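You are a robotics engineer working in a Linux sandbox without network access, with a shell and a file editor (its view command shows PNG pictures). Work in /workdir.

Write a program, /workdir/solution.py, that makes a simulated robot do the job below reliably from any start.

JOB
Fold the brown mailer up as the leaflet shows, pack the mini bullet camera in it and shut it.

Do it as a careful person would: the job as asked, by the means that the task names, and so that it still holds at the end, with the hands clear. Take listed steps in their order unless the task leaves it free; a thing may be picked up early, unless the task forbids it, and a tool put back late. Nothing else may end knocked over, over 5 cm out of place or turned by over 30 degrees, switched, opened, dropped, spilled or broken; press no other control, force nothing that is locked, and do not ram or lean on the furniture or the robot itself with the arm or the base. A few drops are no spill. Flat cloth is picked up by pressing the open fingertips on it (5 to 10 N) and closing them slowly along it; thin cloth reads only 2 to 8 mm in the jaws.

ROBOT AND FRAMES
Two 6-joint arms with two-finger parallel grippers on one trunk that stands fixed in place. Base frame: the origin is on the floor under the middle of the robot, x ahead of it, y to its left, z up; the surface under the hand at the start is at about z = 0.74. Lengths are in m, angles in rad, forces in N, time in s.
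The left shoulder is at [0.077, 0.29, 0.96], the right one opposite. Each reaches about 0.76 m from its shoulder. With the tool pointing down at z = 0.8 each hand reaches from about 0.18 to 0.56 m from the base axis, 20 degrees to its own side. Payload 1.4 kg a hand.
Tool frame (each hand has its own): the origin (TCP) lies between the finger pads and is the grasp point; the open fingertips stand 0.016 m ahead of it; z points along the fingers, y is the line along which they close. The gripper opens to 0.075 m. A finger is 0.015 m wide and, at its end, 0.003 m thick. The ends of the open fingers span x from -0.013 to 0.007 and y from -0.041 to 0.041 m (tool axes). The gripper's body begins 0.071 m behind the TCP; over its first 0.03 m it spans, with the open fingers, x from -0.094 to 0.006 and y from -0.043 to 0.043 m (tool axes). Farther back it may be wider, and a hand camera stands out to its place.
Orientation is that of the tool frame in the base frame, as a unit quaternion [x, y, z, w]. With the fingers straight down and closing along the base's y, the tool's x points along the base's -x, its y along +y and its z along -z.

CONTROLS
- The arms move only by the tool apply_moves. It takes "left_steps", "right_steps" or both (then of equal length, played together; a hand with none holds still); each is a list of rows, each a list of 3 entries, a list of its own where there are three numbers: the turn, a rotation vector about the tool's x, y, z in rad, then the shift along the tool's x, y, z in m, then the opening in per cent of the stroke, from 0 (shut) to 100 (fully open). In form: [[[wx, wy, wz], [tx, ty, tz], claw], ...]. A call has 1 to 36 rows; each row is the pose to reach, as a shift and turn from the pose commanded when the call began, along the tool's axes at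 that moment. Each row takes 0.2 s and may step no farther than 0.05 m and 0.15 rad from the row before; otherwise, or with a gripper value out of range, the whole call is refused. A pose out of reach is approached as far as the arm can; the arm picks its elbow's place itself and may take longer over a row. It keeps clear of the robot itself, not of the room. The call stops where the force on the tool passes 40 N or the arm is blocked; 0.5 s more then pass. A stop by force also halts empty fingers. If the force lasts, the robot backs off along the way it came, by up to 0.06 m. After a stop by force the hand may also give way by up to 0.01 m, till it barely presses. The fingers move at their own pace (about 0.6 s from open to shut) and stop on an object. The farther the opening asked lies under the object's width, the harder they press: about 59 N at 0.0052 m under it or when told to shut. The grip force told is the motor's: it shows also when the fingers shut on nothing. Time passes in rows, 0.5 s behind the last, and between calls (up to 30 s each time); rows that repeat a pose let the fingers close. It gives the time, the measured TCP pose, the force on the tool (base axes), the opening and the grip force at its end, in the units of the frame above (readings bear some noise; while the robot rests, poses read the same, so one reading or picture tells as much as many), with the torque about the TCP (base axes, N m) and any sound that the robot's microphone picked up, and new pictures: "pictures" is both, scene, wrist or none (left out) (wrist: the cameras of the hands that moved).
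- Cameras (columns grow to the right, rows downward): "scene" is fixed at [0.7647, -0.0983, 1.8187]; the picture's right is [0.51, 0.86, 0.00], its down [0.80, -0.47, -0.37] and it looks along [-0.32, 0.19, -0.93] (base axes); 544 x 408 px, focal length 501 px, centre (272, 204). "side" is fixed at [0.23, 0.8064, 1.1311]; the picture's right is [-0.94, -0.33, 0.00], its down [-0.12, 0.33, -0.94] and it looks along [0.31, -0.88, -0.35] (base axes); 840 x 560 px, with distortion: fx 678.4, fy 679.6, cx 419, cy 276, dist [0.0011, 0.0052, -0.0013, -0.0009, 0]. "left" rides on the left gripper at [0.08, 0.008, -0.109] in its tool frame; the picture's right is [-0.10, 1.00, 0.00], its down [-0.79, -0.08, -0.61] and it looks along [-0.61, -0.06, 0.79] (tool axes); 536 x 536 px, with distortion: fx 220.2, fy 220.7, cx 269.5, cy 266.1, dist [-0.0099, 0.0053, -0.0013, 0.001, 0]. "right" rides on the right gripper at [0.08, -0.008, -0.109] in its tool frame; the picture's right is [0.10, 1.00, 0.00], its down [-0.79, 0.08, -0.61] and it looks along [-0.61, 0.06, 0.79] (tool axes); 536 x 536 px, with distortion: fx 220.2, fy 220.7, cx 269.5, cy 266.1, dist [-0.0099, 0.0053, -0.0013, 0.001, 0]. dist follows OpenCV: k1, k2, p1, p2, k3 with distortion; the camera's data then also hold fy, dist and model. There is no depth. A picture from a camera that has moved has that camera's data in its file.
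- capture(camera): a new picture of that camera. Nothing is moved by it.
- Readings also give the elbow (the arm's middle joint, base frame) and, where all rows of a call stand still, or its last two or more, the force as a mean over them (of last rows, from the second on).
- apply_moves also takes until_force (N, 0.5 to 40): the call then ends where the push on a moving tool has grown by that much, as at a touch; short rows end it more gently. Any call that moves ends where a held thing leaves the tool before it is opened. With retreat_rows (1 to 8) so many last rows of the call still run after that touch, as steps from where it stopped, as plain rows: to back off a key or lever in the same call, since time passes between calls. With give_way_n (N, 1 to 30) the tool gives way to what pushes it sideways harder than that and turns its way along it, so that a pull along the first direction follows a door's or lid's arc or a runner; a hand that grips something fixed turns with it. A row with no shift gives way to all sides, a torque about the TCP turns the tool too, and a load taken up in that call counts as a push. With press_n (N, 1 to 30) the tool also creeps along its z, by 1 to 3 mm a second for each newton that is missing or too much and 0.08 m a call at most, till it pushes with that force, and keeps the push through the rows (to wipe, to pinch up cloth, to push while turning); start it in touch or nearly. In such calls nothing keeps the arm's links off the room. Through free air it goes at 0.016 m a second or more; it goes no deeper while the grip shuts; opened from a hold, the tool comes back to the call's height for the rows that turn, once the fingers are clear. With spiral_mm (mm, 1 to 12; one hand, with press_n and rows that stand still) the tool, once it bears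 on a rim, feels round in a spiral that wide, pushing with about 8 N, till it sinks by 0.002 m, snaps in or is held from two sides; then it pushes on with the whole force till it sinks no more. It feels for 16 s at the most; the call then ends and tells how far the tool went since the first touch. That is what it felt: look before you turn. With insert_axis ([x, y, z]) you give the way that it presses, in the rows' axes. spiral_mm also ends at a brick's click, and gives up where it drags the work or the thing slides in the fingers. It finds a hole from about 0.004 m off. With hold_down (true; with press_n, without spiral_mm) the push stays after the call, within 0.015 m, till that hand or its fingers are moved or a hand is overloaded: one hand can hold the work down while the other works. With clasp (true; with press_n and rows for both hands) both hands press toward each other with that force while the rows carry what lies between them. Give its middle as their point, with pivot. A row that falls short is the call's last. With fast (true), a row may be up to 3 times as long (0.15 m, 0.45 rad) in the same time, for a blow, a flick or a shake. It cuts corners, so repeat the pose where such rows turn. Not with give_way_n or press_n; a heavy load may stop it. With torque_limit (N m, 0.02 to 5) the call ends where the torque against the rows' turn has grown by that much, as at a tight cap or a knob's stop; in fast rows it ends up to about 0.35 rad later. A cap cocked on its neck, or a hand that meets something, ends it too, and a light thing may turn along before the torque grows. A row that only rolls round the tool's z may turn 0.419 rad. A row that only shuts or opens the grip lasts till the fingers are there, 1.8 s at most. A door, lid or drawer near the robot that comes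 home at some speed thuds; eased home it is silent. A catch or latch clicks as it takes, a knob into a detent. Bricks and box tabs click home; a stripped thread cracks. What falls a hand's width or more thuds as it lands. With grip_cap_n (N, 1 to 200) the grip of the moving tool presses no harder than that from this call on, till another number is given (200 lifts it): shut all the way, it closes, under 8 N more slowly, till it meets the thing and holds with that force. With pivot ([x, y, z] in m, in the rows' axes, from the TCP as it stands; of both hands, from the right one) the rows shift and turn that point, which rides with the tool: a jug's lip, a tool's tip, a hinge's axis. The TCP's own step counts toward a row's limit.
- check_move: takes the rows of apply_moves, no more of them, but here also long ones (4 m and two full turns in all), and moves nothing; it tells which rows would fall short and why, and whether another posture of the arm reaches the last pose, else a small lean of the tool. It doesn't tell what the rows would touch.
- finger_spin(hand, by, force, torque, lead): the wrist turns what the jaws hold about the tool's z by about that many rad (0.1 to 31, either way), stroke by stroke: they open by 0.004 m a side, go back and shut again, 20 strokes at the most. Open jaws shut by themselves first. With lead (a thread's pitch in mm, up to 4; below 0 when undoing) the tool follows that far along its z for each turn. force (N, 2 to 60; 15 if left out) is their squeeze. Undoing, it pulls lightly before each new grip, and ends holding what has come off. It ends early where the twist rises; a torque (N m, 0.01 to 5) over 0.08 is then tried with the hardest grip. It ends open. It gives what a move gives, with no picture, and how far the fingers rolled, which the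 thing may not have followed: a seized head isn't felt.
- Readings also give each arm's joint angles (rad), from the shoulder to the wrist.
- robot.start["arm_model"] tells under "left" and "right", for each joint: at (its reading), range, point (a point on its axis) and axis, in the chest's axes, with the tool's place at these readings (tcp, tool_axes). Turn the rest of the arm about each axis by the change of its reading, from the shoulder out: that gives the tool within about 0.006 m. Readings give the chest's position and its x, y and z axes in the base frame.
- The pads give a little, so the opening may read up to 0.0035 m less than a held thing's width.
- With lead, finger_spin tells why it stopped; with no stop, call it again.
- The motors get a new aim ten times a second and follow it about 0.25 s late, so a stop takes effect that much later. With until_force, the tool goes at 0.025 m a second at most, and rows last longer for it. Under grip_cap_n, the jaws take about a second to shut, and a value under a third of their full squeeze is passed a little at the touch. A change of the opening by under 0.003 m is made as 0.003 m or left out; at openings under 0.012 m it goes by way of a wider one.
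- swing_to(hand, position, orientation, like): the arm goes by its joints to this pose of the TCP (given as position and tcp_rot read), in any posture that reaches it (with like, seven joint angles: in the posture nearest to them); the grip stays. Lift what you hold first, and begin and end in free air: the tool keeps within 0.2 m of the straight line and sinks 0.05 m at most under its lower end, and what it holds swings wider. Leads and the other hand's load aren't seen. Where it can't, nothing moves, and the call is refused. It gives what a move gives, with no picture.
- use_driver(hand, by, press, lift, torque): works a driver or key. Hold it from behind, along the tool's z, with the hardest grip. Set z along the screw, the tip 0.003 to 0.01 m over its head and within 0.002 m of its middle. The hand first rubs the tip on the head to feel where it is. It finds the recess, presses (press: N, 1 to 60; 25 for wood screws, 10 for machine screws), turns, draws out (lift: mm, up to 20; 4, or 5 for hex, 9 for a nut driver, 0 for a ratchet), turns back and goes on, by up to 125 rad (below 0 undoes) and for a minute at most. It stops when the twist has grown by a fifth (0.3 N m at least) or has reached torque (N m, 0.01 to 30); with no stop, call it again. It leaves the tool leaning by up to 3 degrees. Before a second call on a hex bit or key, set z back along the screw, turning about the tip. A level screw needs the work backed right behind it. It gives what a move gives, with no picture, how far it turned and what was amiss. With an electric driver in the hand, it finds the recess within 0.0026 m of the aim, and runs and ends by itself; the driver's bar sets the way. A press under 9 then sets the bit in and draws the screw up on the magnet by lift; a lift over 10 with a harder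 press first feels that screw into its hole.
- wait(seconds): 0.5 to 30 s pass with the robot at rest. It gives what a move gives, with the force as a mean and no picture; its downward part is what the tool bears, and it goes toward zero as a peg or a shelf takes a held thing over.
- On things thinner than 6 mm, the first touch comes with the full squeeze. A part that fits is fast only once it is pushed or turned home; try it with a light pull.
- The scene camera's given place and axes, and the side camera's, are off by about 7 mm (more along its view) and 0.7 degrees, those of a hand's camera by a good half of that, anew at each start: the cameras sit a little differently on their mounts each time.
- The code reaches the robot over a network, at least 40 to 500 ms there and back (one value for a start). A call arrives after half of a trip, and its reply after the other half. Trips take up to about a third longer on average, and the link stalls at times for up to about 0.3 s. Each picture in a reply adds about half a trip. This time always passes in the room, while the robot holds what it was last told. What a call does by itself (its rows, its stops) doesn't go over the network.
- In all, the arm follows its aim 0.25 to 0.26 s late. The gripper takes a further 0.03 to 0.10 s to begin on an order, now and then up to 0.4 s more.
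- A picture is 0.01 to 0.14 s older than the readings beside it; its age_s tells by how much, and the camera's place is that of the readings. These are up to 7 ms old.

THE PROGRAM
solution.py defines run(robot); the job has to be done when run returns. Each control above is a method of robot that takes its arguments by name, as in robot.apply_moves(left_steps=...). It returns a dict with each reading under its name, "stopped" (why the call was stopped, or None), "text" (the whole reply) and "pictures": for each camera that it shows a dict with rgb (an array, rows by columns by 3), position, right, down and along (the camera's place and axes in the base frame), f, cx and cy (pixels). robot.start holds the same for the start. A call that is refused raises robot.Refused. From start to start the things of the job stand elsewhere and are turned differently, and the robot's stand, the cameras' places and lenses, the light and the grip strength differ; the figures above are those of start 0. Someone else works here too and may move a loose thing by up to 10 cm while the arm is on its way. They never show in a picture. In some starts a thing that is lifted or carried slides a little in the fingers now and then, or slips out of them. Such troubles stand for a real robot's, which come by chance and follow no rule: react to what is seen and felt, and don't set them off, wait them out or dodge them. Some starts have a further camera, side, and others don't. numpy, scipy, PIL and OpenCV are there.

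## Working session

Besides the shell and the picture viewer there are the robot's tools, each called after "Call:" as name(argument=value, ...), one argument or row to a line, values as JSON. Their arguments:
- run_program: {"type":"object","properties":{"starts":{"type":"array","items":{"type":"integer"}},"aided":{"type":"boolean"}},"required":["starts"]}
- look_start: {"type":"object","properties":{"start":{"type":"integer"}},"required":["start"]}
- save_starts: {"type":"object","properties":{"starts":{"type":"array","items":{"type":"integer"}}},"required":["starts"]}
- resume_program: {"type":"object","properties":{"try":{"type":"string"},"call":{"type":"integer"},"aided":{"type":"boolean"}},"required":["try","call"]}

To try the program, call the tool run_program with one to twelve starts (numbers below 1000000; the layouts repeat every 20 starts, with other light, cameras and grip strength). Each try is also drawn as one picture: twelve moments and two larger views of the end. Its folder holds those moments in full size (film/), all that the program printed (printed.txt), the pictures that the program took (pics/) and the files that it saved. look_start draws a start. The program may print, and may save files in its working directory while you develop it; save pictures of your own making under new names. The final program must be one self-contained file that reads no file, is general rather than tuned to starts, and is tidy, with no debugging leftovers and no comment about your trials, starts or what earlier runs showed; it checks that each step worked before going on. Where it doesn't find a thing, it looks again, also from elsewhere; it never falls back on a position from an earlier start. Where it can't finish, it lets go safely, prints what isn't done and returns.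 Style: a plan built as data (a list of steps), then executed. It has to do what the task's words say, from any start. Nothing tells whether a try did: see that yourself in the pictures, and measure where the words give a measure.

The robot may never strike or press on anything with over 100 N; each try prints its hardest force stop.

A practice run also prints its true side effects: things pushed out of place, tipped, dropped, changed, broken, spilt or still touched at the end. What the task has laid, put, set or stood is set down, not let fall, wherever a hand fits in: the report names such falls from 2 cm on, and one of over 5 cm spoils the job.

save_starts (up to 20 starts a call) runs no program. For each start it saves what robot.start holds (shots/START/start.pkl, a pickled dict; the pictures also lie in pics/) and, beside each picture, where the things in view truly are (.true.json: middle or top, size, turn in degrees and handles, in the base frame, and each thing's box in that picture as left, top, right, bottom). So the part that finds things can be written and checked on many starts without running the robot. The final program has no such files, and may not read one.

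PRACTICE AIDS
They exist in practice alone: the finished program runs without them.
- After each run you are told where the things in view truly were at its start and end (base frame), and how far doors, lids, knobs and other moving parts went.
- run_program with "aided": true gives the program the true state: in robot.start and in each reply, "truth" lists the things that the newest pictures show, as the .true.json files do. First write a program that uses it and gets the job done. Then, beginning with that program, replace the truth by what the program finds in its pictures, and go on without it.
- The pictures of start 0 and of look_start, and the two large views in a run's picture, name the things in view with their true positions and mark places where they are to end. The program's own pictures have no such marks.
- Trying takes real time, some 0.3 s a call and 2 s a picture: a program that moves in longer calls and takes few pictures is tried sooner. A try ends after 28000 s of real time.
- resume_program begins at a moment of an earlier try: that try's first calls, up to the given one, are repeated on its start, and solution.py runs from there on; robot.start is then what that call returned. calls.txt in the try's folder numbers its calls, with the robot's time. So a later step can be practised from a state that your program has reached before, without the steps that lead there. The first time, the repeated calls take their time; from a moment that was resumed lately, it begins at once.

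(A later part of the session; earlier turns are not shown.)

Call:
run_program(
  starts=[62,71,72,73,74,76,77,79,80],
  aided=true,
)

```text
start 62: the program ran to its end; ended at 941 s after 541 calls; force stops 1, the hardest at 40 N; side effects: none; picture: runs/091_start62/film.png
truly, at the start (base frame, m): brown mailer middle [0.272, 0.145, 0.741], turned -101.0 degrees; mini bullet camera middle [0.378, -0.123, 0.761], turned -137.0 degrees; brown mailer inside top [0.276, 0.144, 0.743], turned -101.0 degrees; brown mailer right wall top middle [0.243, -0.007, 0.741], turned to 0.0 degrees (shut 90.0, open 0.0); brown mailer right inner wall middle [0.237, -0.038, 0.741], turned to 0.0 degrees (shut 90.0, open 0.0); brown mailer right outer wall middle [0.249, 0.025, 0.741], turned to -0.0 degrees (shut 90.0, open 0.0); brown mailer right back ear middle [0.331, 0.018, 0.741], turned to 0.0 degrees (shut 90.0, open 0.0); brown mailer right front ear middle [0.17, 0.049, 0.741], turned to -0.0 degrees (shut 90.0, open 0.0); brown mailer left outer wall middle [0.295, 0.265, 0.741], turned to -0.0 degrees (shut 90.0, open 0.0); brown mailer left back ear middle [0.373, 0.241, 0.741], turned to 0.0 degrees (shut 90.0, open 0.0); brown mailer left wall top middle [0.301, 0.297, 0.741], turned to 0.0 degrees (shut 90.0, open 0.0); brown mailer back wall middle [0.354, 0.13, 0.741], turned to -0.0 degrees (shut 90.0, open 0.0); brown mailer right lid wing middle [0.415, 0.013, 0.741], turned to 0.0 degrees (shut 90.0, open 0.0); brown mailer left inner wall middle [0.307, 0.328, 0.741], turned to 0.0 degrees (shut 90.0, open 0.0); brown mailer left front ear middle [0.213, 0.272, 0.741], turned to -0.0 degrees (shut 90.0, open 0.0); brown mailer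 left lid wing middle [0.453, 0.216, 0.741], turned to 0.0 degrees (shut 90.0, open 0.0)
truly, at the end (base frame, m): brown mailer middle [0.393, 0.013, 0.741], turned -92.0 degrees; mini bullet camera middle [0.396, 0.013, 0.764], turned -10.0 degrees; brown mailer inside top [0.397, 0.013, 0.743], turned -92.0 degrees; brown mailer left wall top middle [0.397, 0.103, 0.8], turned to 81.8 degrees (shut 90.0, open 0.0); brown mailer left front ear middle [0.366, 0.104, 0.769], turned to 89.5 degrees (shut 90.0, open 0.0); brown mailer left outer wall middle [0.397, 0.106, 0.771], turned to 89.6 degrees (shut 90.0, open 0.0); brown mailer right wall top middle [0.39, -0.077, 0.8], turned to 84.3 degrees (shut 90.0, open 0.0); brown mailer left inner wall middle [0.396, 0.099, 0.772], turned to 97.4 degrees (shut 90.0, open 0.0); brown mailer left lid wing middle [0.397, 0.095, 0.776], turned to 89.0 degrees (shut 90.0, open 0.0); brown mailer left back ear middle [0.426, 0.102, 0.769], turned to 89.5 degrees (shut 90.0, open 0.0); brown mailer right outer wall middle [0.39, -0.081, 0.771], turned to 89.5 degrees (shut 90.0, open 0.0); brown mailer right front ear middle [0.36, -0.076, 0.769], turned to 89.5 degrees (shut 90.0, open 0.0); brown mailer right inner wall middle [0.391, -0.073, 0.772], turned to 95.0 degrees (shut 90.0, open 0.0); brown mailer right lid wing middle [0.391, -0.069, 0.776], turned to 89.0 degrees (shut 90.0, open 0.0); brown mailer right back ear middle [0.42, -0.078, 0.769], turned to 89.5 degrees (shut 90.0, open 0.0); brown mailer lid middle [0.394, 0.013, 0.797], turned to 91.3 degrees (shut 90.0, open 0.0)
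truly, parts that move: brown mailer right wall top turns from 90 (shut) to 0 (open) degrees: 0 at the start, 0 to 93.6 on the way, 84.3 at the end; brown mailer right inner wall turns from 90 (shut) to 0 (open) degrees: 0 at the start, 0 to 109.5 on the way, 95 at the end; brown mailer right outer wall turns from 90 (shut) to 0 (open) degrees: -0 at the start, -0 to 90.4 on the way, 89.5 at the end; brown mailer right back ear turns from 90 (shut) to 0 (open) degrees: 0 at the start, -0.1 to 159.1 on the way, 89.5 at the end; brown mailer right front ear turns from 90 (shut) to 0 (open) degrees: -0 at the start, -38.4 to 158.6 on the way, 89.5 at the end; brown mailer left outer wall turns from 90 (shut) to 0 (open) degrees: -0 at the start, -2 to 90.3 on the way, 89.6 at the end; brown mailer left back ear turns from 90 (shut) to 0 (open) degrees: 0 at the start, 0 to 153.9 on the way, 89.5 at the end; brown mailer left wall top turns from 90 (shut) to 0 (open) degrees: 0 at the start, -0.1 to 94 on the way, 81.8 at the end
left []

start 71: the program ran to its end; ended at 985 s after 652 calls; force stops 0; side effects: none; picture: runs/091_start71/film.png
truly, at the start (base frame, m): brown mailer middle [0.365, 0.201, 0.741], turned -80.0 degrees; mini bullet camera middle [0.477, -0.078, 0.761], turned -129.0 degrees; brown mailer inside top [0.369, 0.202, 0.743], turned -80.0 degrees; brown mailer left outer wall middle [0.343, 0.322, 0.741], turned to -0.0 degrees (shut 90.0, open 0.0); brown mailer left back ear middle [0.425, 0.328, 0.741], turned to 0.0 degrees (shut 90.0, open 0.0); brown mailer left wall top middle [0.337, 0.354, 0.741], turned to 0.0 degrees (shut 90.0, open 0.0); brown mailer left front ear middle [0.264, 0.299, 0.741],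 turned to -0.0 degrees (shut 90.0, open 0.0); brown mailer back wall middle [0.447, 0.216, 0.741], turned to -0.0 degrees (shut 90.0, open 0.0); brown mailer left inner wall middle [0.332, 0.385, 0.741], turned to 0.0 degrees (shut 90.0, open 0.0); brown mailer front wall middle [0.283, 0.187, 0.741], turned to 0.0 degrees (shut 90.0, open 0.0); brown mailer left lid wing middle [0.509, 0.332, 0.741], turned to 0.0 degrees (shut 90.0, open 0.0); brown mailer lid middle [0.527, 0.231, 0.741], turned to -0.0 degrees (shut 90.0, open 0.0); brown mailer right outer wall middle [0.387, 0.081, 0.741], turned to -0.0 degrees (shut 90.0, open 0.0); brown mailer right back ear middle [0.465, 0.104, 0.741], turned to 0.0 degrees (shut 90.0, open 0.0); brown mailer right front ear middle [0.305, 0.075, 0.741], turned to -0.0 degrees (shut 90.0, open 0.0); brown mailer right wall top middle [0.392, 0.049, 0.741], turned to 0.0 degrees (shut 90.0, open 0.0)
truly, at the end (base frame, m): brown mailer middle [0.461, 0.01, 0.741], turned -93.0 degrees; mini bullet camera middle [0.469, 0.016, 0.764], turned -11.0 degrees; brown mailer inside top [0.465, 0.01, 0.743], turned -93.0 degrees; brown mailer left wall top middle [0.466, 0.1, 0.8], turned to 84.9 degrees (shut 90.0, open 0.0); brown mailer left front ear middle [0.435, 0.102, 0.769], turned to 89.5 degrees (shut 90.0, open 0.0); brown mailer left outer wall middle [0.466, 0.104, 0.771], turned to 89.5 degrees (shut 90.0, open 0.0); brown mailer left inner wall middle [0.466, 0.097, 0.772], turned to 94.4 degrees (shut 90.0, open 0.0); brown mailer left lid wing middle [0.466, 0.092, 0.776], turned to 89.0 degrees (shut 90.0, open 0.0); brown mailer right wall top middle [0.456, -0.08, 0.8], turned to 88.6 degrees (shut 90.0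, open 0.0); brown mailer left back ear middle [0.496, 0.099, 0.769], turned to 89.5 degrees (shut 90.0, open 0.0); brown mailer right front ear middle [0.426, -0.078, 0.769], turned to 89.5 degrees (shut 90.0, open 0.0); brown mailer right outer wall middle [0.456, -0.083, 0.771], turned to 89.5 degrees (shut 90.0, open 0.0); brown mailer right inner wall middle [0.457, -0.076, 0.771], turned to 90.7 degrees (shut 90.0, open 0.0); brown mailer right lid wing middle [0.457, -0.072, 0.776], turned to 88.9 degrees (shut 90.0, open 0.0); brown mailer right back ear middle [0.486, -0.081, 0.769], turned to 89.5 degrees (shut 90.0, open 0.0); brown mailer front wall middle [0.407, 0.013, 0.77], turned to 89.2 degrees (shut 90.0, open 0.0)
truly, parts that move: brown mailer left outer wall turns from 90 (shut) to 0 (open) degrees: -0 at the start, -3.6 to 90.4 on the way, 89.5 at the end; brown mailer left back ear turns from 90 (shut) to 0 (open) degrees: 0 at the start, 0 to 151.5 on the way, 89.5 at the end; brown mailer left wall top turns from 90 (shut) to 0 (open) degrees: 0 at the start, 0 to 97.3 on the way, 84.9 at the end; brown mailer left front ear turns from 90 (shut) to 0 (open) degrees: -0 at the start, -30.1 to 153.7 on the way, 89.5 at the end; brown mailer back wall turns from 90 (shut) to 0 (open) degrees: -0 at the start, -0.1 to 131 on the way, 91.2 at the end; brown mailer left inner wall turns from 90 (shut) to 0 (open) degrees: 0 at the start, 0 to 102.1 on the way, 94.4 at the end; brown mailer front wall turns from 90 (shut) to 0 (open) degrees: 0 at the start, 0 to 147.7 on the way, 89.2 at the end; brown mailer left lid wing turns from 90 (shut) to 0 (open) degrees: 0 at the start, -16 to 162.5 on the way, 89 at the end
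left []

start 72: the program ran to its end; ended at 903 s after 524 calls; force stops 0; side effects: none; picture: runs/091_start72/film.png
truly, at the start (base frame, m): brown mailer middle [0.325, 0.133, 0.741], turned -102.0 degrees; mini bullet camera middle [0.44, -0.147, 0.761], turned -143.0 degrees; brown mailer inside top [0.329, 0.132, 0.743], turned -102.0 degrees; brown mailer left outer wall middle [0.352, 0.253, 0.741], turned to -0.0 degrees (shut 90.0, open 0.0); brown mailer left wall top middle [0.359, 0.284, 0.741], turned to 0.0 degrees (shut 90.0, open 0.0); brown mailer left front ear middle [0.27, 0.262, 0.741], turned to -0.0 degrees (shut 90.0, open 0.0); brown mailer left back ear middle [0.429, 0.226, 0.741], turned to 0.0 degrees (shut 90.0, open 0.0); brown mailer front wall middle [0.244, 0.151, 0.741], turned to 0.0 degrees (shut 90.0, open 0.0); brown mailer left inner wall middle [0.365, 0.315, 0.741], turned to 0.0 degrees (shut 90.0, open 0.0); brown mailer back wall middle [0.406, 0.115, 0.741], turned to -0.0 degrees (shut 90.0, open 0.0); brown mailer left lid wing middle [0.509, 0.198, 0.741], turned to 0.0 degrees (shut 90.0, open 0.0); brown mailer lid middle [0.486, 0.098, 0.741], turned to -0.0 degrees (shut 90.0, open 0.0); brown mailer right outer wall middle [0.299, 0.013, 0.741], turned to -0.0 degrees (shut 90.0, open 0.0); brown mailer right front ear middle [0.221, 0.04, 0.741], turned to -0.0 degrees (shut 90.0, open 0.0); brown mailer right back ear middle [0.38, 0.005, 0.741], turned to 0.0 degrees (shut 90.0, open 0.0); brown mailer right wall top middle [0.292, -0.018, 0.741], turned to 0.0 degrees (shut 90.0, open 0.0)
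truly, at the end (base frame, m): brown mailer middle [0.4, 0.028, 0.741], turned -91.0 degrees; mini bullet camera middle [0.402, 0.022, 0.764], turned -9.0 degrees; brown mailer inside top [0.404, 0.028, 0.743], turned -91.0 degrees; brown mailer left wall top middle [0.402, 0.118, 0.8], turned to 82.4 degrees (shut 90.0, open 0.0); brown mailer left front ear middle [0.372, 0.118, 0.769], turned to 89.5 degrees (shut 90.0, open 0.0); brown mailer left outer wall middle [0.403, 0.121, 0.771], turned to 89.6 degrees (shut 90.0, open 0.0); brown mailer left inner wall middle [0.402, 0.114, 0.772], turned to 96.8 degrees (shut 90.0, open 0.0); brown mailer left lid wing middle [0.403, 0.11, 0.776], turned to 89.0 degrees (shut 90.0, open 0.0); brown mailer left back ear middle [0.432, 0.117, 0.769], turned to 89.5 degrees (shut 90.0, open 0.0); brown mailer right wall top middle [0.398, -0.063, 0.8], turned to 90.3 degrees (shut 90.0, open 0.0); brown mailer right outer wall middle [0.398, -0.066, 0.771], turned to 89.6 degrees (shut 90.0, open 0.0); brown mailer right front ear middle [0.367, -0.062, 0.769], turned to 89.5 degrees (shut 90.0, open 0.0); brown mailer right inner wall middle [0.398, -0.059, 0.771], turned to 89.9 degrees (shut 90.0, open 0.0); brown mailer right lid wing middle [0.399, -0.055, 0.776], turned to 87.9 degrees (shut 90.0, open 0.0); brown mailer right back ear middle [0.428, -0.063, 0.769], turned to 89.5 degrees (shut 90.0, open 0.0); brown mailer lid middle [0.401, 0.028, 0.797], turned to 91.2 degrees (shut 90.0, open 0.0)
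truly, parts that move: brown mailer left outer wall turns from 90 (shut) to 0 (open) degrees: -0 at the start, -1.9 to 90.4 on the way, 89.6 at the end; brown mailer left wall top turns from 90 (shut) to 0 (open) degrees: 0 at the start, -0.1 to 90.4 on the way, 82.4 at the end; brown mailer left front ear turns from 90 (shut) to 0 (open) degrees: -0 at the start, -50.4 to 157 on the way, 89.5 at the end; brown mailer left back ear turns from 90 (shut) to 0 (open) degrees: 0 at the start, 0 to 156.3 on the way, 89.5 at the end; brown mailer front wall turns from 90 (shut) to 0 (open) degrees: 0 at the start, 0 to 152.7 on the way, 89.2 at the end; brown mailer left inner wall turns from 90 (shut) to 0 (open) degrees: 0 at the start, 0 to 110.8 on the way, 96.8 at the end; brown mailer back wall turns from 90 (shut) to 0 (open) degrees: -0 at the start, -0.1 to 129.6 on the way, 91.2 at the end; brown mailer left lid wing turns from 90 (shut) to 0 (open) degrees: 0 at the start, -14.6 to 162.2 on the way, 89 at the end
left []

start 73: the program ran to its end; ended at 1049 s after 611 calls; force stops 0; side effects: none; picture: runs/091_start73/film.png
truly, at the start (base frame, m): brown mailer middle [0.249, 0.291, 0.741], turned -107.0 degrees; mini bullet camera middle [0.435, -0.058, 0.761], turned -66.0 degrees; brown mailer inside top [0.253, 0.29, 0.743], turned -107.0 degrees; brown mailer left outer wall middle [0.285, 0.408, 0.741], turned to -0.0 degrees (shut 90.0, open 0.0); brown mailer left wall top middle [0.295, 0.439, 0.741], turned to 0.0 degrees (shut 90.0, open 0.0); brown mailer left inner wall middle [0.304, 0.47, 0.741], turned to 0.0 degrees (shut 90.0, open 0.0); brown mailer left front ear middle [0.205, 0.424, 0.741], turned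 to -0.0 degrees (shut 90.0, open 0.0); brown mailer left back ear middle [0.361, 0.376, 0.741], turned to 0.0 degrees (shut 90.0, open 0.0); brown mailer right inner wall middle [0.194, 0.113, 0.741], turned to 0.0 degrees (shut 90.0, open 0.0); brown mailer right back ear middle [0.293, 0.159, 0.741], turned to 0.0 degrees (shut 90.0, open 0.0); brown mailer right wall top middle [0.203, 0.143, 0.741], turned to 0.0 degrees (shut 90.0, open 0.0); brown mailer right lid wing middle [0.376, 0.144, 0.741], turned to 0.0 degrees (shut 90.0, open 0.0); brown mailer front wall middle [0.17, 0.316, 0.741], turned to 0.0 degrees (shut 90.0, open 0.0); brown mailer right outer wall middle [0.213, 0.174, 0.741], turned to -0.0 degrees (shut 90.0, open 0.0); brown mailer back wall middle [0.329, 0.267, 0.741], turned to -0.0 degrees (shut 90.0, open 0.0); brown mailer left lid wing middle [0.437, 0.341, 0.741], turned to 0.0 degrees (shut 90.0, open 0.0)
truly, at the end (base frame, m): brown mailer middle [0.424, 0.035, 0.741], turned -88.0 degrees; mini bullet camera middle [0.426, 0.032, 0.764], turned -7.0 degrees; brown mailer inside top [0.428, 0.035, 0.743], turned -88.0 degrees; brown mailer left wall top middle [0.422, 0.126, 0.8], turned to 82.5 degrees (shut 90.0, open 0.0); brown mailer left front ear middle [0.391, 0.125, 0.769], turned to 89.5 degrees (shut 90.0, open 0.0); brown mailer left outer wall middle [0.422, 0.129, 0.771], turned to 89.6 degrees (shut 90.0, open 0.0); brown mailer left inner wall middle [0.422, 0.122, 0.772], turned to 96.8 degrees (shut 90.0, open 0.0); brown mailer left lid wing middle [0.423, 0.118, 0.776], turned to 89.0 degrees (shut 90.0, open 0.0); brown mailer left back ear middle [0.451, 0.126, 0.769], turned to 89.5 degrees (shut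 90.0, open 0.0); brown mailer right wall top middle [0.426, -0.055, 0.799], turned to 92.8 degrees (shut 90.0, open 0.0); brown mailer right outer wall middle [0.427, -0.058, 0.771], turned to 89.5 degrees (shut 90.0, open 0.0); brown mailer right inner wall middle [0.426, -0.051, 0.771], turned to 86.5 degrees (shut 90.0, open 0.0); brown mailer right lid wing middle [0.427, -0.047, 0.776], turned to 88.9 degrees (shut 90.0, open 0.0); brown mailer right back ear middle [0.456, -0.054, 0.769], turned to 89.5 degrees (shut 90.0, open 0.0); brown mailer lid middle [0.424, 0.035, 0.797], turned to 91.3 degrees (shut 90.0, open 0.0); brown mailer front wall middle [0.37, 0.034, 0.77], turned to 89.2 degrees (shut 90.0, open 0.0)
truly, parts that move: brown mailer left outer wall turns from 90 (shut) to 0 (open) degrees: -0 at the start, -1.8 to 90.3 on the way, 89.6 at the end; brown mailer left wall top turns from 90 (shut) to 0 (open) degrees: 0 at the start, 0 to 86.2 on the way, 82.5 at the end; brown mailer left inner wall turns from 90 (shut) to 0 (open) degrees: 0 at the start, 0 to 109.1 on the way, 96.8 at the end; brown mailer left front ear turns from 90 (shut) to 0 (open) degrees: -0 at the start, -52.9 to 155.9 on the way, 89.5 at the end; brown mailer left back ear turns from 90 (shut) to 0 (open) degrees: 0 at the start, 0 to 155.5 on the way, 89.5 at the end; brown mailer right inner wall turns from 90 (shut) to 0 (open) degrees: 0 at the start, 0 to 110.9 on the way, 86.5 at the end; brown mailer right back ear turns from 90 (shut) to 0 (open) degrees: 0 at the start, 0 to 161.8 on the way, 89.5 at the end; brown mailer right wall top turns from 90 (shut) to 0 (open) degrees: 0 at the start, 0 to 98 on the way, 92.8 at the end
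lower the lid with its flaps inside: the left arm cannot get there
left []

start 74: the program ran to its end; ended at 888 s after 590 calls; force stops 0; side effects: none; picture: runs/091_start74/film.png
truly, at the start (base frame, m): brown mailer middle [0.415, 0.076, 0.741], turned -124.0 degrees; mini bullet camera middle [0.545, -0.183, 0.761], turned -25.0 degrees; brown mailer inside top [0.419, 0.074, 0.743], turned -124.0 degrees; brown mailer front wall middle [0.347, 0.122, 0.741], turned to 0.0 degrees (shut 90.0, open 0.0); brown mailer left front ear middle [0.411, 0.216, 0.741], turned to -0.0 degrees (shut 90.0, open 0.0); brown mailer right front ear middle [0.284, 0.027, 0.741], turned to -0.0 degrees (shut 90.0, open 0.0); brown mailer left outer wall middle [0.484, 0.178, 0.741], turned to -0.0 degrees (shut 90.0, open 0.0); brown mailer right outer wall middle [0.347, -0.026, 0.741], turned to -0.0 degrees (shut 90.0, open 0.0); brown mailer left wall top middle [0.502, 0.204, 0.741], turned to 0.0 degrees (shut 90.0, open 0.0); brown mailer right wall top middle [0.329, -0.052, 0.741], turned to 0.0 degrees (shut 90.0, open 0.0); brown mailer back wall middle [0.484, 0.03, 0.741], turned to -0.0 degrees (shut 90.0, open 0.0); brown mailer left inner wall middle [0.52, 0.231, 0.741], turned to 0.0 degrees (shut 90.0, open 0.0); brown mailer right inner wall middle [0.311, -0.079, 0.741], turned to 0.0 degrees (shut 90.0, open 0.0); brown mailer left back ear middle [0.547, 0.125, 0.741], turned to 0.0 degrees (shut 90.0, open 0.0); brown mailer right back ear middle [0.42, -0.064, 0.741], turned to 0.0 degrees (shut 90.0, open 0.0); brown mailer lid middle [0.552, -0.016, 0.741], turned to -0.0 degrees (shut 90.0, open 0.0)
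truly, at the end (base frame, m): brown mailer middle [0.403, 0.021, 0.741], turned -91.0 degrees; mini bullet camera middle [0.41, 0.018, 0.764], turned -8.0 degrees; brown mailer inside top [0.407, 0.02, 0.743], turned -91.0 degrees; brown mailer left wall top middle [0.405, 0.111, 0.8], turned to 85.6 degrees (shut 90.0, open 0.0); brown mailer left front ear middle [0.374, 0.111, 0.769], turned to 89.5 degrees (shut 90.0, open 0.0); brown mailer left outer wall middle [0.405, 0.114, 0.771], turned to 89.5 degrees (shut 90.0, open 0.0); brown mailer right wall top middle [0.4, -0.07, 0.8], turned to 84.8 degrees (shut 90.0, open 0.0); brown mailer left inner wall middle [0.405, 0.107, 0.772], turned to 93.7 degrees (shut 90.0, open 0.0); brown mailer left lid wing middle [0.405, 0.103, 0.776], turned to 89.0 degrees (shut 90.0, open 0.0); brown mailer left back ear middle [0.434, 0.11, 0.769], turned to 89.5 degrees (shut 90.0, open 0.0); brown mailer right outer wall middle [0.4, -0.073, 0.771], turned to 89.5 degrees (shut 90.0, open 0.0); brown mailer right front ear middle [0.37, -0.069, 0.769], turned to 89.5 degrees (shut 90.0, open 0.0); brown mailer right inner wall middle [0.4, -0.066, 0.772], turned to 94.4 degrees (shut 90.0, open 0.0); brown mailer right lid wing middle [0.401, -0.062, 0.776], turned to 89.0 degrees (shut 90.0, open 0.0); brown mailer right back ear middle [0.43, -0.07, 0.769], turned to 89.5 degrees (shut 90.0, open 0.0); brown mailer lid middle [0.403, 0.021, 0.797], turned to 91.3 degrees (shut 90.0, open 0.0)
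truly, parts that move: brown mailer front wall turns from 90 (shut) to 0 (open) degrees: 0 at the start, 0 to 154.5 on the way, 89.2 at the end; brown mailer left front ear turns from 90 (shut) to 0 (open) degrees: -0 at the start, -56.8 to 154.8 on the way, 89.5 at the end; brown mailer right front ear turns from 90 (shut) to 0 (open) degrees: -0 at the start, -56.8 to 155 on the way, 89.5 at the end; brown mailer left outer wall turns from 90 (shut) to 0 (open) degrees: -0 at the start, -1.7 to 90 on the way, 89.5 at the end; brown mailer right outer wall turns from 90 (shut) to 0 (open) degrees: -0 at the start, -0 to 90.3 on the way, 89.5 at the end; brown mailer left wall top turns from 90 (shut) to 0 (open) degrees: 0 at the start, 0 to 97.7 on the way, 85.6 at the end; brown mailer right wall top turns from 90 (shut) to 0 (open) degrees: 0 at the start, -0.1 to 95.8 on the way, 84.8 at the end; brown mailer back wall turns from 90 (shut) to 0 (open) degrees: -0 at the start, -0 to 128.8 on the way, 91.2 at the end
left []

start 76: the program ran to its end; ended at 945 s after 556 calls; force stops 0; side effects: none; picture: runs/091_start76/film.png
truly, at the start (base frame, m): brown mailer middle [0.341, 0.141, 0.741], turned -102.0 degrees; mini bullet camera middle [0.511, -0.097, 0.761], turned -53.0 degrees; brown mailer inside top [0.345, 0.14, 0.743], turned -102.0 degrees; brown mailer left front ear middle [0.285, 0.27, 0.741], turned to -0.0 degrees (shut 90.0, open 0.0); brown mailer left outer wall middle [0.367, 0.261, 0.741], turned to -0.0 degrees (shut 90.0, open 0.0); brown mailer left wall top middle [0.374, 0.292, 0.741], turned to 0.0 degrees (shut 90.0, open 0.0); brown mailer front wall middle [0.26, 0.159, 0.741], turned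 to 0.0 degrees (shut 90.0, open 0.0); brown mailer left inner wall middle [0.381, 0.323, 0.741], turned to 0.0 degrees (shut 90.0, open 0.0); brown mailer left back ear middle [0.445, 0.235, 0.741], turned to 0.0 degrees (shut 90.0, open 0.0); brown mailer back wall middle [0.422, 0.123, 0.741], turned to -0.0 degrees (shut 90.0, open 0.0); brown mailer left lid wing middle [0.524, 0.206, 0.741], turned to 0.0 degrees (shut 90.0, open 0.0); brown mailer right front ear middle [0.236, 0.048, 0.741], turned to -0.0 degrees (shut 90.0, open 0.0); brown mailer right outer wall middle [0.314, 0.022, 0.741], turned to -0.0 degrees (shut 90.0, open 0.0); brown mailer lid middle [0.501, 0.106, 0.741], turned to -0.0 degrees (shut 90.0, open 0.0); brown mailer right back ear middle [0.396, 0.013, 0.741], turned to 0.0 degrees (shut 90.0, open 0.0); brown mailer right wall top middle [0.307, -0.01, 0.741], turned to 0.0 degrees (shut 90.0, open 0.0)
truly, at the end (base frame, m): brown mailer middle [0.439, 0.013, 0.741], turned -94.0 degrees; mini bullet camera middle [0.445, 0.016, 0.764], turned -11.0 degrees; brown mailer inside top [0.443, 0.013, 0.743], turned -94.0 degrees; brown mailer left wall top middle [0.445, 0.103, 0.8], turned to 82.0 degrees (shut 90.0, open 0.0); brown mailer left front ear middle [0.414, 0.105, 0.769], turned to 89.5 degrees (shut 90.0, open 0.0); brown mailer left outer wall middle [0.445, 0.107, 0.771], turned to 89.6 degrees (shut 90.0, open 0.0); brown mailer left inner wall middle [0.445, 0.1, 0.772], turned to 97.2 degrees (shut 90.0, open 0.0); brown mailer left lid wing middle [0.445, 0.096, 0.776], turned to 89.0 degrees (shut 90.0, open 0.0); brown mailer right wall top middle [0.434, -0.077, 0.8], turned to 84.4 degrees (shut 90.0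, open 0.0); brown mailer left back ear middle [0.475, 0.101, 0.769], turned to 89.5 degrees (shut 90.0, open 0.0); brown mailer right outer wall middle [0.433, -0.08, 0.771], turned to 89.5 degrees (shut 90.0, open 0.0); brown mailer right front ear middle [0.403, -0.075, 0.769], turned to 89.5 degrees (shut 90.0, open 0.0); brown mailer right inner wall middle [0.434, -0.073, 0.772], turned to 94.8 degrees (shut 90.0, open 0.0); brown mailer right lid wing middle [0.435, -0.069, 0.776], turned to 89.0 degrees (shut 90.0, open 0.0); brown mailer right back ear middle [0.463, -0.078, 0.769], turned to 89.5 degrees (shut 90.0, open 0.0); brown mailer lid middle [0.44, 0.013, 0.797], turned to 91.3 degrees (shut 90.0, open 0.0)
truly, parts that move: brown mailer left front ear turns from 90 (shut) to 0 (open) degrees: -0 at the start, -27.9 to 152.8 on the way, 89.5 at the end; brown mailer left outer wall turns from 90 (shut) to 0 (open) degrees: -0 at the start, -2.8 to 90.4 on the way, 89.6 at the end; brown mailer left wall top turns from 90 (shut) to 0 (open) degrees: 0 at the start, 0 to 97.5 on the way, 82 at the end; brown mailer front wall turns from 90 (shut) to 0 (open) degrees: 0 at the start, 0 to 147 on the way, 89.3 at the end; brown mailer left inner wall turns from 90 (shut) to 0 (open) degrees: 0 at the start, 0 to 111.2 on the way, 97.2 at the end; brown mailer left back ear turns from 90 (shut) to 0 (open) degrees: 0 at the start, 0 to 151.8 on the way, 89.5 at the end; brown mailer back wall turns from 90 (shut) to 0 (open) degrees: -0 at the start, -0.2 to 130.7 on the way, 91.2 at the end; brown mailer left lid wing turns from 90 (shut) to 0 (open) degrees: 0 at the start, -15 to 161.6 on the way, 89 at the end
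left ['press the lid home']

start 77: the program ran to its end; ended at 987 s after 588 calls; force stops 1, the hardest at 40 N; side effects: none; picture: runs/091_start77/film.png
truly, at the start (base frame, m): brown mailer middle [0.399, 0.14, 0.741], turned -55.0 degrees; mini bullet camera middle [0.576, -0.187, 0.761], turned -74.0 degrees; brown mailer inside top [0.402, 0.142, 0.743], turned -55.0 degrees; brown mailer left outer wall middle [0.327, 0.24, 0.741], turned to -0.0 degrees (shut 90.0, open 0.0); brown mailer left wall top middle [0.309, 0.266, 0.741], turned to 0.0 degrees (shut 90.0, open 0.0); brown mailer left front ear middle [0.266, 0.185, 0.741], turned to -0.0 degrees (shut 90.0, open 0.0); brown mailer left inner wall middle [0.29, 0.292, 0.741], turned to 0.0 degrees (shut 90.0, open 0.0); brown mailer left back ear middle [0.399, 0.28, 0.741], turned to 0.0 degrees (shut 90.0, open 0.0); brown mailer front wall middle [0.331, 0.092, 0.741], turned to 0.0 degrees (shut 90.0, open 0.0); brown mailer back wall middle [0.466, 0.188, 0.741], turned to -0.0 degrees (shut 90.0, open 0.0); brown mailer left lid wing middle [0.473, 0.32, 0.741], turned to 0.0 degrees (shut 90.0, open 0.0); brown mailer lid middle [0.533, 0.236, 0.741], turned to -0.0 degrees (shut 90.0, open 0.0); brown mailer right outer wall middle [0.47, 0.04, 0.741], turned to -0.0 degrees (shut 90.0, open 0.0); brown mailer right front ear middle [0.398, 0.0, 0.741], turned to -0.0 degrees (shut 90.0, open 0.0); brown mailer right back ear middle [0.531, 0.095, 0.741], turned to 0.0 degrees (shut 90.0, open 0.0); brown mailer right wall top middle [0.488, 0.014, 0.741], turned to 0.0 degrees (shut 90.0, open 0.0)
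truly, at the end (base frame, m): brown mailer middle [0.424, 0.021, 0.741], turned -86.0 degrees; mini bullet camera middle [0.433, 0.028, 0.764], turned -4.0 degrees; brown mailer inside top [0.428, 0.022, 0.743], turned -86.0 degrees; brown mailer left wall top middle [0.418, 0.111, 0.8], turned to 85.9 degrees (shut 90.0, open 0.0); brown mailer left front ear middle [0.388, 0.109, 0.769], turned to 89.5 degrees (shut 90.0, open 0.0); brown mailer left outer wall middle [0.418, 0.115, 0.771], turned to 89.5 degrees (shut 90.0, open 0.0); brown mailer left inner wall middle [0.419, 0.107, 0.772], turned to 93.4 degrees (shut 90.0, open 0.0); brown mailer left lid wing middle [0.419, 0.104, 0.776], turned to 89.0 degrees (shut 90.0, open 0.0); brown mailer left back ear middle [0.448, 0.113, 0.769], turned to 89.5 degrees (shut 90.0, open 0.0); brown mailer right wall top middle [0.43, -0.069, 0.8], turned to 83.9 degrees (shut 90.0, open 0.0); brown mailer right front ear middle [0.399, -0.071, 0.769], turned to 89.5 degrees (shut 90.0, open 0.0); brown mailer right outer wall middle [0.43, -0.072, 0.771], turned to 89.5 degrees (shut 90.0, open 0.0); brown mailer right inner wall middle [0.43, -0.065, 0.772], turned to 95.4 degrees (shut 90.0, open 0.0); brown mailer right lid wing middle [0.43, -0.061, 0.776], turned to 89.0 degrees (shut 90.0, open 0.0); brown mailer right back ear middle [0.46, -0.067, 0.769], turned to 89.5 degrees (shut 90.0, open 0.0); brown mailer lid middle [0.425, 0.021, 0.797], turned to 91.2 degrees (shut 90.0, open 0.0)
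truly, parts that move: brown mailer left outer wall turns from 90 (shut) to 0 (open) degrees: -0 at the start, -1.7 to 90.4 on the way, 89.5 at the end; brown mailer left wall top turns from 90 (shut) to 0 (open) degrees: 0 at the start, 0 to 97.1 on the way, 85.9 at the end; brown mailer left front ear turns from 90 (shut) to 0 (open) degrees: -0 at the start, -33.2 to 151 on the way, 89.5 at the end; brown mailer left inner wall turns from 90 (shut) to 0 (open) degrees: 0 at the start, 0 to 101.2 on the way, 93.4 at the end; brown mailer left back ear turns from 90 (shut) to 0 (open) degrees: 0 at the start, 0 to 158.2 on the way, 89.5 at the end; brown mailer front wall turns from 90 (shut) to 0 (open) degrees: 0 at the start, 0 to 148.4 on the way, 89.2 at the end; brown mailer back wall turns from 90 (shut) to 0 (open) degrees: -0 at the start, -0 to 129.1 on the way, 91.2 at the end; brown mailer left lid wing turns from 90 (shut) to 0 (open) degrees: 0 at the start, -14.2 to 162.9 on the way, 89 at the end
left []

start 79: the program ran to its end; ended at 893 s after 583 calls; force stops 0; side effects: none; picture: runs/091_start79/film.png
truly, at the start (base frame, m): brown mailer middle [0.349, 0.166, 0.741], turned -85.0 degrees; mini bullet camera middle [0.472, -0.114, 0.761], turned -95.0 degrees; brown mailer inside top [0.353, 0.166, 0.743], turned -85.0 degrees; brown mailer left outer wall middle [0.337, 0.288, 0.741], turned to -0.0 degrees (shut 90.0, open 0.0); brown mailer left front ear middle [0.257, 0.271, 0.741], turned to -0.0 degrees (shut 90.0, open 0.0); brown mailer left wall top middle [0.334, 0.32, 0.741], turned to 0.0 degrees (shut 90.0, open 0.0); brown mailer front wall middle [0.266, 0.158, 0.741], turned to 0.0 degrees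 (shut 90.0, open 0.0); brown mailer left back ear middle [0.419, 0.286, 0.741], turned to 0.0 degrees (shut 90.0, open 0.0); brown mailer left inner wall middle [0.331, 0.351, 0.741], turned to 0.0 degrees (shut 90.0, open 0.0); brown mailer back wall middle [0.431, 0.174, 0.741], turned to -0.0 degrees (shut 90.0, open 0.0); brown mailer left lid wing middle [0.503, 0.284, 0.741], turned to 0.0 degrees (shut 90.0, open 0.0); brown mailer right front ear middle [0.278, 0.045, 0.741], turned to -0.0 degrees (shut 90.0, open 0.0); brown mailer right outer wall middle [0.36, 0.044, 0.741], turned to -0.0 degrees (shut 90.0, open 0.0); brown mailer lid middle [0.512, 0.181, 0.741], turned to -0.0 degrees (shut 90.0, open 0.0); brown mailer right back ear middle [0.441, 0.06, 0.741], turned to 0.0 degrees (shut 90.0, open 0.0); brown mailer right wall top middle [0.363, 0.011, 0.741], turned to 0.0 degrees (shut 90.0, open 0.0)
truly, at the end (base frame, m): brown mailer middle [0.417, 0.014, 0.741], turned -94.0 degrees; mini bullet camera middle [0.422, 0.011, 0.764], turned -11.0 degrees; brown mailer inside top [0.421, 0.014, 0.743], turned -94.0 degrees; brown mailer left wall top middle [0.422, 0.105, 0.8], turned to 82.1 degrees (shut 90.0, open 0.0); brown mailer left front ear middle [0.391, 0.106, 0.769], turned to 89.5 degrees (shut 90.0, open 0.0); brown mailer left outer wall middle [0.422, 0.108, 0.771], turned to 89.6 degrees (shut 90.0, open 0.0); brown mailer left inner wall middle [0.422, 0.101, 0.772], turned to 97.1 degrees (shut 90.0, open 0.0); brown mailer left lid wing middle [0.422, 0.097, 0.776], turned to 89.0 degrees (shut 90.0, open 0.0); brown mailer left back ear middle [0.452, 0.103, 0.769], turned to 89.5 degrees (shut 90.0, open 0.0); brown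 mailer right wall top middle [0.411, -0.076, 0.8], turned to 84.2 degrees (shut 90.0, open 0.0); brown mailer right outer wall middle [0.411, -0.079, 0.771], turned to 89.5 degrees (shut 90.0, open 0.0); brown mailer right front ear middle [0.38, -0.074, 0.769], turned to 89.5 degrees (shut 90.0, open 0.0); brown mailer right inner wall middle [0.411, -0.072, 0.772], turned to 95.1 degrees (shut 90.0, open 0.0); brown mailer right lid wing middle [0.412, -0.068, 0.776], turned to 89.0 degrees (shut 90.0, open 0.0); brown mailer right back ear middle [0.441, -0.077, 0.769], turned to 89.5 degrees (shut 90.0, open 0.0); brown mailer lid middle [0.417, 0.014, 0.797], turned to 91.2 degrees (shut 90.0, open 0.0)
truly, parts that move: brown mailer left outer wall turns from 90 (shut) to 0 (open) degrees: -0 at the start, -2.2 to 90.4 on the way, 89.6 at the end; brown mailer left front ear turns from 90 (shut) to 0 (open) degrees: -0 at the start, -53.1 to 152.8 on the way, 89.5 at the end; brown mailer left wall top turns from 90 (shut) to 0 (open) degrees: 0 at the start, 0 to 91.2 on the way, 82.1 at the end; brown mailer front wall turns from 90 (shut) to 0 (open) degrees: 0 at the start, 0 to 153.6 on the way, 89.1 at the end; brown mailer left back ear turns from 90 (shut) to 0 (open) degrees: 0 at the start, 0 to 154.6 on the way, 89.5 at the end; brown mailer left inner wall turns from 90 (shut) to 0 (open) degrees: 0 at the start, 0 to 110.5 on the way, 97.1 at the end; brown mailer back wall turns from 90 (shut) to 0 (open) degrees: -0 at the start, -0 to 130.5 on the way, 91.3 at the end; brown mailer left lid wing turns from 90 (shut) to 0 (open) degrees: 0 at the start, -14.8 to 159.7 on the way, 89 at the end
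left []

start 80: the program ran to its end; ended at 1010 s after 615 calls; force stops 0; side effects: none; picture: runs/091_start80/film.png
truly, at the start (base frame, m): brown mailer middle [0.401, 0.1, 0.741], turned -80.0 degrees; mini bullet camera middle [0.537, -0.236, 0.761], turned 145.0 degrees; brown mailer inside top [0.405, 0.101, 0.743], turned -80.0 degrees; brown mailer front wall middle [0.319, 0.086, 0.741], turned to 0.0 degrees (shut 90.0, open 0.0); brown mailer left front ear middle [0.301, 0.199, 0.741], turned to -0.0 degrees (shut 90.0, open 0.0); brown mailer left outer wall middle [0.38, 0.221, 0.741], turned to -0.0 degrees (shut 90.0, open 0.0); brown mailer right front ear middle [0.339, -0.025, 0.741], turned to -0.0 degrees (shut 90.0, open 0.0); brown mailer left wall top middle [0.375, 0.253, 0.741], turned to 0.0 degrees (shut 90.0, open 0.0); brown mailer right outer wall middle [0.421, -0.021, 0.741], turned to -0.0 degrees (shut 90.0, open 0.0); brown mailer back wall middle [0.483, 0.114, 0.741], turned to -0.0 degrees (shut 90.0, open 0.0); brown mailer left inner wall middle [0.369, 0.284, 0.741], turned to 0.0 degrees (shut 90.0, open 0.0); brown mailer left back ear middle [0.462, 0.226, 0.741], turned to 0.0 degrees (shut 90.0, open 0.0); brown mailer right wall top middle [0.427, -0.052, 0.741], turned to 0.0 degrees (shut 90.0, open 0.0); brown mailer right back ear middle [0.5, 0.002, 0.741], turned to 0.0 degrees (shut 90.0, open 0.0); brown mailer right inner wall middle [0.432, -0.084, 0.741], turned to 0.0 degrees (shut 90.0, open 0.0); brown mailer lid middle [0.563, 0.128, 0.741], turned to -0.0 degrees (shut 90.0, open 0.0)
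truly, at the end (base frame, m): brown mailer middle [0.409, 0.023, 0.741], turned -89.0 degrees; mini bullet camera middle [0.415, 0.025, 0.764], turned 174.0 degrees; brown mailer inside top [0.413, 0.023, 0.743], turned -89.0 degrees; brown mailer left wall top middle [0.408, 0.113, 0.8], turned to 84.7 degrees (shut 90.0, open 0.0); brown mailer left front ear middle [0.378, 0.113, 0.769], turned to 89.5 degrees (shut 90.0, open 0.0); brown mailer left outer wall middle [0.408, 0.117, 0.771], turned to 89.5 degrees (shut 90.0, open 0.0); brown mailer left inner wall middle [0.408, 0.109, 0.772], turned to 94.6 degrees (shut 90.0, open 0.0); brown mailer left lid wing middle [0.409, 0.105, 0.777], turned to 88.9 degrees (shut 90.0, open 0.0); brown mailer left back ear middle [0.438, 0.114, 0.769], turned to 89.5 degrees (shut 90.0, open 0.0); brown mailer right wall top middle [0.41, -0.067, 0.8], turned to 85.1 degrees (shut 90.0, open 0.0); brown mailer right front ear middle [0.38, -0.067, 0.769], turned to 89.5 degrees (shut 90.0, open 0.0); brown mailer right outer wall middle [0.41, -0.07, 0.771], turned to 89.5 degrees (shut 90.0, open 0.0); brown mailer right inner wall middle [0.41, -0.063, 0.772], turned to 94.1 degrees (shut 90.0, open 0.0); brown mailer right lid wing middle [0.411, -0.059, 0.777], turned to 88.9 degrees (shut 90.0, open 0.0); brown mailer right back ear middle [0.44, -0.067, 0.769], turned to 89.5 degrees (shut 90.0, open 0.0); brown mailer lid middle [0.41, 0.023, 0.798], turned to 90.8 degrees (shut 90.0, open 0.0)
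truly, parts that move: brown mailer front wall turns from 90 (shut) to 0 (open) degrees: 0 at the start, 0 to 151.5 on the way, 89.3 at the end; brown mailer left front ear turns from 90 (shut) to 0 (open) degrees: -0 at the start, -46.3 to 156.3 on the way, 89.5 at the end; brown mailer left outer wall turns from 90 (shut) to 0 (open) degrees: -0 at the start, -2.7 to 90.3 on the way, 89.5 at the end; brown mailer right front ear turns from 90 (shut) to 0 (open) degrees: -0 at the start, -46.3 to 158 on the way, 89.5 at the end; brown mailer left wall top turns from 90 (shut) to 0 (open) degrees: 0 at the start, 0 to 90.6 on the way, 84.7 at the end; brown mailer right outer wall turns from 90 (shut) to 0 (open) degrees: -0 at the start, -0 to 90.4 on the way, 89.5 at the end; brown mailer back wall turns from 90 (shut) to 0 (open) degrees: -0 at the start, -0 to 129.1 on the way, 91.1 at the end; brown mailer left inner wall turns from 90 (shut) to 0 (open) degrees: 0 at the start, 0 to 108.3 on the way, 94.6 at the end
left []
```

```bash
cd /workdir && sed -i "s/E.take=lambda names:\[\]/E.take=lambda names:[None]*len(names)/" dev/dry.py; python3 dev/brief.py 091 18 25 | sed 's/ ERR[^]]*\]/]/g' | cut -c1-700 | grep -v "^S\(19\|2[0-3]\)#[0-9]* *\(\[L[^]]*\] *\)\{0,3\}$"
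```

```text
== 091_start62
S18#358 {I51 item 408 -414 0 true 410 -408 761 -180} [L52 bw=89 lwt=83 liw=96 @403 12 -2] {I53 item 406 11 168 true 399 13 764 -11} [L54  @397 13 -3]
S24#466 [L69 tf=47] [L70 bw=91 l=13 tf=142] [L71 ] [L72 ] [L73 l=76 tf=126 rlw=89] [L74 l=90]
S25#531 [L75 tf=90] [L76 ] {END []}
== 091_start71
S18#416 {I59 item 408 -408 0 true 420 -422 761 -180} [L60 fw=89 bw=89 @441 4 0] {I61 item 440 24 172 true 450 10 764 -8}
S22#486 [L71 tf=49] [L72 liw=95] [L73 ] [L74 rlw=48]
S24#522 [L77 tf=43] [L78 bw=91 l=13 tf=144] [L79 ] [L80 ] [L81 l=76 tf=120 rwt=88] [L82 tf=87 riw=91] [L83 l=46] [L84 l=58 tf=115 @460 4 -3] [L85 ] [L86 tf=113] [L87 l=68 tf=126] [L88  @461 10 -3]
S25#642 [L89 l=90 tf=89] [L90 ] {END []}
== 091_start72
S18#336 {I47 item 411 -419 0 true 412 -409 761 -179} [L48 bw=89 @407 23 -3] {I49 item 408 18 168 true 401 19 764 -10} [L50  @400 24 -3]
S24#444 [L65 lwt=82] [L66 bw=91 l=14 tf=143] [L67 ] [L68 rfe=90 rwt=87 riw=93 rlw=85] <stop #495 left-tool> [L69 l=78 tf=121 llw=89 rwt=89 rlw=88] [L70 l=90 rwt=90 riw=90]
S25#514 [L71 tf=89] [L72 ] {END []}
== 091_start73
S18#395 {I55 item 411 -405 0 true 428 -396 761 -178} [L56 fw=89 bw=89 lwt=83 @408 25 -5] {I57 item 403 18 164 true 407 24 764 -13}
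S24#521 [L75 tf=45] [L76 bw=91 l=17 tf=140] [L77 ] [L78 rwt=88] [L79 l=75 tf=130 rwt=94 riw=87 rlw=88] [L80 l=79 tf=98] [L81 ] [L82 ] {RECOVER #593 the left arm cannot get there')} [L83 ]
S25#600 [L84 ] [L85 l=91] {END []}
== 091_start74
S18#402 {I55 item 411 -419 176 true 424 -413 761 -180} [L56 bw=89 @411 20 -1] {I57 item 410 9 168 true 413 17 764 -9} [L58  @406 20 -2]
S24#513 [L73 l=-5 tf=46] [L74 bw=91 l=15 tf=141] [L76 ] [L77 l=74 tf=127 llw=88] [L78 l=90]
S25#580 [L79 tf=90] [L80 ] {END []}
== 091_start76
S18#347 {I49 item 408 -408 0 true 421 -410 761 -180} [L50 fw=89 bw=89 @441 12 -4] {I51 item 436 22 172 true 445 15 764 -11} [L52 ]
S19#370 [L53 ] [L54  @440 17 -4] [L55 ] [L56 l=-5 tf=54]
S22#418 [L61 tf=49] [L62 lwt=83 @442 12 -5] [L63 ] [L64 rlw=49]
S24#455 [L67 tf=44] [L68 bw=91 l=14 tf=142] [L69 ] [L70 ] [L71 l=77 tf=124 rlw=89] [L72 tf=99]
S25#524 [L73 ] [L74 l=91]
S24#535
S25#535 [L75 tf=89] [L76 ]
S24#546
S25#546 [L77 ] [L78 ]
S24#556
S25#556 {END ['press the lid home']}
== 091_start77
S18#386 {I55 item 411 -414 0 true 411 -418 761 -180} [L56  @429 21 2] {I57 item None true 330 -414 761 174} {I58 item None true 330 -414 761 174} {I59 item 332 -412 176 true 330 -414 761 174} {I61 item 332 -406 176 true 330 -414 761 174} {I63 item 436 33 176 true 437 27 764 -6}
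S24#515 [L79 tf=46] [L80 bw=91 l=15 tf=143] [L83 l=75 tf=127 llw=89 @424 21 4] [L84 tf=102]
S25#578 [L85 l=70] [L86 l=91] {END []}
== 091_start79
S18#394 {I57 item 420 -417 0 true 417 -426 761 180} [L58 bw=89 lwt=83 liw=96 @428 12 -4] {I59 item 420 24 172 true 426 9 764 -12} [L60  @422 12 -5]
S22#464 [L69 tf=50] [L70  @423 12 -6] [L71 ] [L72 rlw=48]
S24#503 [L75 tf=48] [L76 bw=91 l=10 tf=143] [L77 ] [L78  @418 13 -4] <stop #542 left-tool> [L79 l=74 tf=127 llw=88] [L80 l=91]
S25#572 [L81 tf=89] [L82 ] {END []}
== 091_start80
S18#402 {I57 item 402 -411 0 true 404 -412 761 0} [L58 fw=89 bw=89 @396 16 -3] {I59 item 398 18 168 true 398 17 764 169}
S24#528 [L77 lwt=85] [L78 bw=91 l=16 tf=141] [L79 ] [L80 ] [L81 l=73 tf=131 llw=88 rlw=88 @409 23 1] [L82 tf=102]
S25#595 [L83 l=71] [L84 l=91]
S24#605
S25#605 [L85 tf=88] [L86 ] {END []}
```

```bash
cd /workdir && for s in 71 73 76 80; do echo == $s; awk '/^S24/{p=1} p' runs/091_start$s/dev.txt | tail -n +6 | cut -c1-170; done; python3 dev/brief.py 091 0 17 | sed 's/ ERR[^]]*\]/]/g' | grep -E "==|RECOVER|TROUBLE|force|blocked|UNCLEAR|q0\." | cut -c1-330
```

```text
== 71
  L81 #577 slr q0.90 2s | l=76 tf=120 rwt=88 @440 3 -1 | d -12 6 1 tf+5 rlw-4 
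  L82 #586 slr q0.98 2s | tf=87 riw=91 @441 3 -1 | d -12 6 1 tf-4 riw+3 rlw-3 
  L83 #589 sl q0.95 0s | l=46 @441 3 -1 | d -12 6 1 rlw-3 
  L84 #605 slr q0.97 3s | l=58 tf=115 @460 4 -3 | d -11 5 1 riw+3 rlw-3 
  L85 #608 sr q0.95 0s |  @461 4 -3 | d -12 5 1 riw+3 rlw-3 
  L86 #614 sl q0.94 0s | tf=113 @461 4 -3 | d -12 5 2 riw+3 rlw-3 
  L87 #633 slr q0.87 2s | l=68 tf=126 @461 4 -3 | d -12 6 1 riw+3 rlw-4 
  L88 #642 slr q0.98 2s |  @461 10 -3 | d -11 6 1 riw+3 rlw-4 
S25 #642 press the lid home
  L89 #645 sl q0.96 0s | l=90 tf=89 @461 10 -3 | d -10 5 1 l+6 tf-8 rlw-4 
  L90 #652 slr q0.98 1s |  @461 10 -3 | d -11 6 1 riw+3 rlw-4 
END []
== 73
  L79 #578 slr q0.87 2s | l=75 tf=130 rwt=94 riw=87 rlw=88 @424 34 2 | d -7 -12 -2 lwt+3 rwt-8 riw+7 rlw-7 
  L80 #587 slr q0.97 2s | l=79 tf=98 @424 35 2 | d -6 -12 -2 l-39 tf-48 lwt+3 rwt-7 riw+8 rlw-7 
  L81 #590 sl q0.86 1s |  @424 35 2 | d -5 -13 -3 l-35 lwt+3 rwt-7 riw+8 rlw-8 
  L82 #593 sl q0.97 1s |  @424 35 2 | d -7 -12 -2 tf+8 lwt+3 rwt-7 riw+8 rlw-9 
   RECOVER #593 the left arm cannot get there')
  L83 #600 slr q0.98 0s |  @424 35 2 | d -6 -12 -2 tf+8 lwt+3 rwt-7 riw+8 rlw-9 
S25 #600 press the lid home
  L84 #603 sl q0.96 0s |  @424 35 2 | d -5 -12 -3 tf+9 lwt+3 rwt-7 riw+8 rlw-9 
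  L85 #611 slr q0.98 1s | l=91 @424 35 2 | d -6 -12 -2 l+11 lwt+3 rwt-7 riw+8 rlw-10 
END []
== 76
  L71 #515 slr q0.89 2s | l=77 tf=124 rlw=89 @439 13 -4 | d -12 2 0 lwt+4 liw-3 rlw-7 
  L72 #524 slr q0.98 2s | tf=99 @439 13 -4 | d -12 2 0 lwt+4 liw-3 rlw-7 
S25 #524 press the lid home
  L73 #528 sl q0.96 0s |  @439 13 -4 | d -12 2 0 lwt+4 liw-3 rlw-7 
  L74 #535 slr q0.98 1s | l=91 @439 13 -4 | d -12 2 0 l-10 lwt+4 liw-3 rlw-7 
S24 #535 lower the lid with its flaps inside
S25 #535 press the lid home
  L75 #538 sl q0.96 0s | tf=89 @439 13 -4 | d -12 2 0 l-12 tf+9 lwt+4 liw-3 rlw-7 
  L76 #546 slr q0.98 1s |  @439 13 -4 | d -12 2 0 l-10 lwt+4 liw-3 rlw-7 
S24 #546 lower the lid with its flaps inside
S25 #546 press the lid home
  L77 #549 sl q0.97 0s |  @439 13 -4 | d -12 2 0 l-12 tf+9 lwt+4 liw-3 rlw-7 
  L78 #556 slr q0.98 1s |  @439 13 -4 | d -11 2 0 l-13 lwt+4 liw-3 rlw-7 
S24 #556 lower the lid with its flaps inside
S25 #556 press the lid home
END ['press the lid home']
== 80
  L81 #586 slr q0.90 2s | l=73 tf=131 llw=88 rlw=88 @409 23 1 | d 5 -3 -1 rlw-6 
  L82 #595 slr q0.98 2s | tf=102 @409 23 1 | d 6 -3 -1 tf-11 rlw-6 
S25 #595 press the lid home
  L83 #598 sl q0.97 0s | l=71 @409 23 1 | d 6 -3 -1 tf-7 rlw-6 
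  L84 #605 slr q0.98 1s | l=91 @409 23 1 | d 6 -3 -1 l-5 llw-4 rlw-7 
S24 #605 lower the lid with its flaps inside
S25 #605 press the lid home
  L85 #608 sl q0.95 0s | tf=88 @409 23 1 | d 6 -3 -1 l-5 tf+7 llw-4 rlw-7 
  L86 #615 slr q0.98 1s |  @409 23 1 | d 6 -3 -1 l-5 llw-4 rlw-7 
END []
== 091_start62
S5#82 [L12 fw=10 bw=60 @405 17 -2] <stop #108 force> [L14 fw=14] [L15 ] [L16 fw=18 @412 16 -3]
== 091_start71
== 091_start72
== 091_start73
== 091_start74
== 091_start76
S5#85 [L12 fw=9 bw=61] <stop #112 blocked> [L14 fw=16 @442 17 -5]
== 091_start77
S2#25 [L3  @399 140 35] <stop #38 force> [L4 lbe=26 @402 135 33]
S5#84 [L12 fw=10 bw=60] <stop #110 blocked> [L14 fw=15 bw=57 @426 14 -5] [L16 fw=19]
== 091_start79
S5#82 [L12 fw=7 bw=61] [L14 fw=9] [L16  @419 17 -7] [L17 ] <stop #138 blocked> [L18 fw=14 bw=60 @431 14 -6] [L19 ] [L20 fw=18]
S9#213 [L29 ] [L30 lfe=84 q0.78]
S11#238 [L36 fw=78 rfe=83 q0.79]
== 091_start80
```

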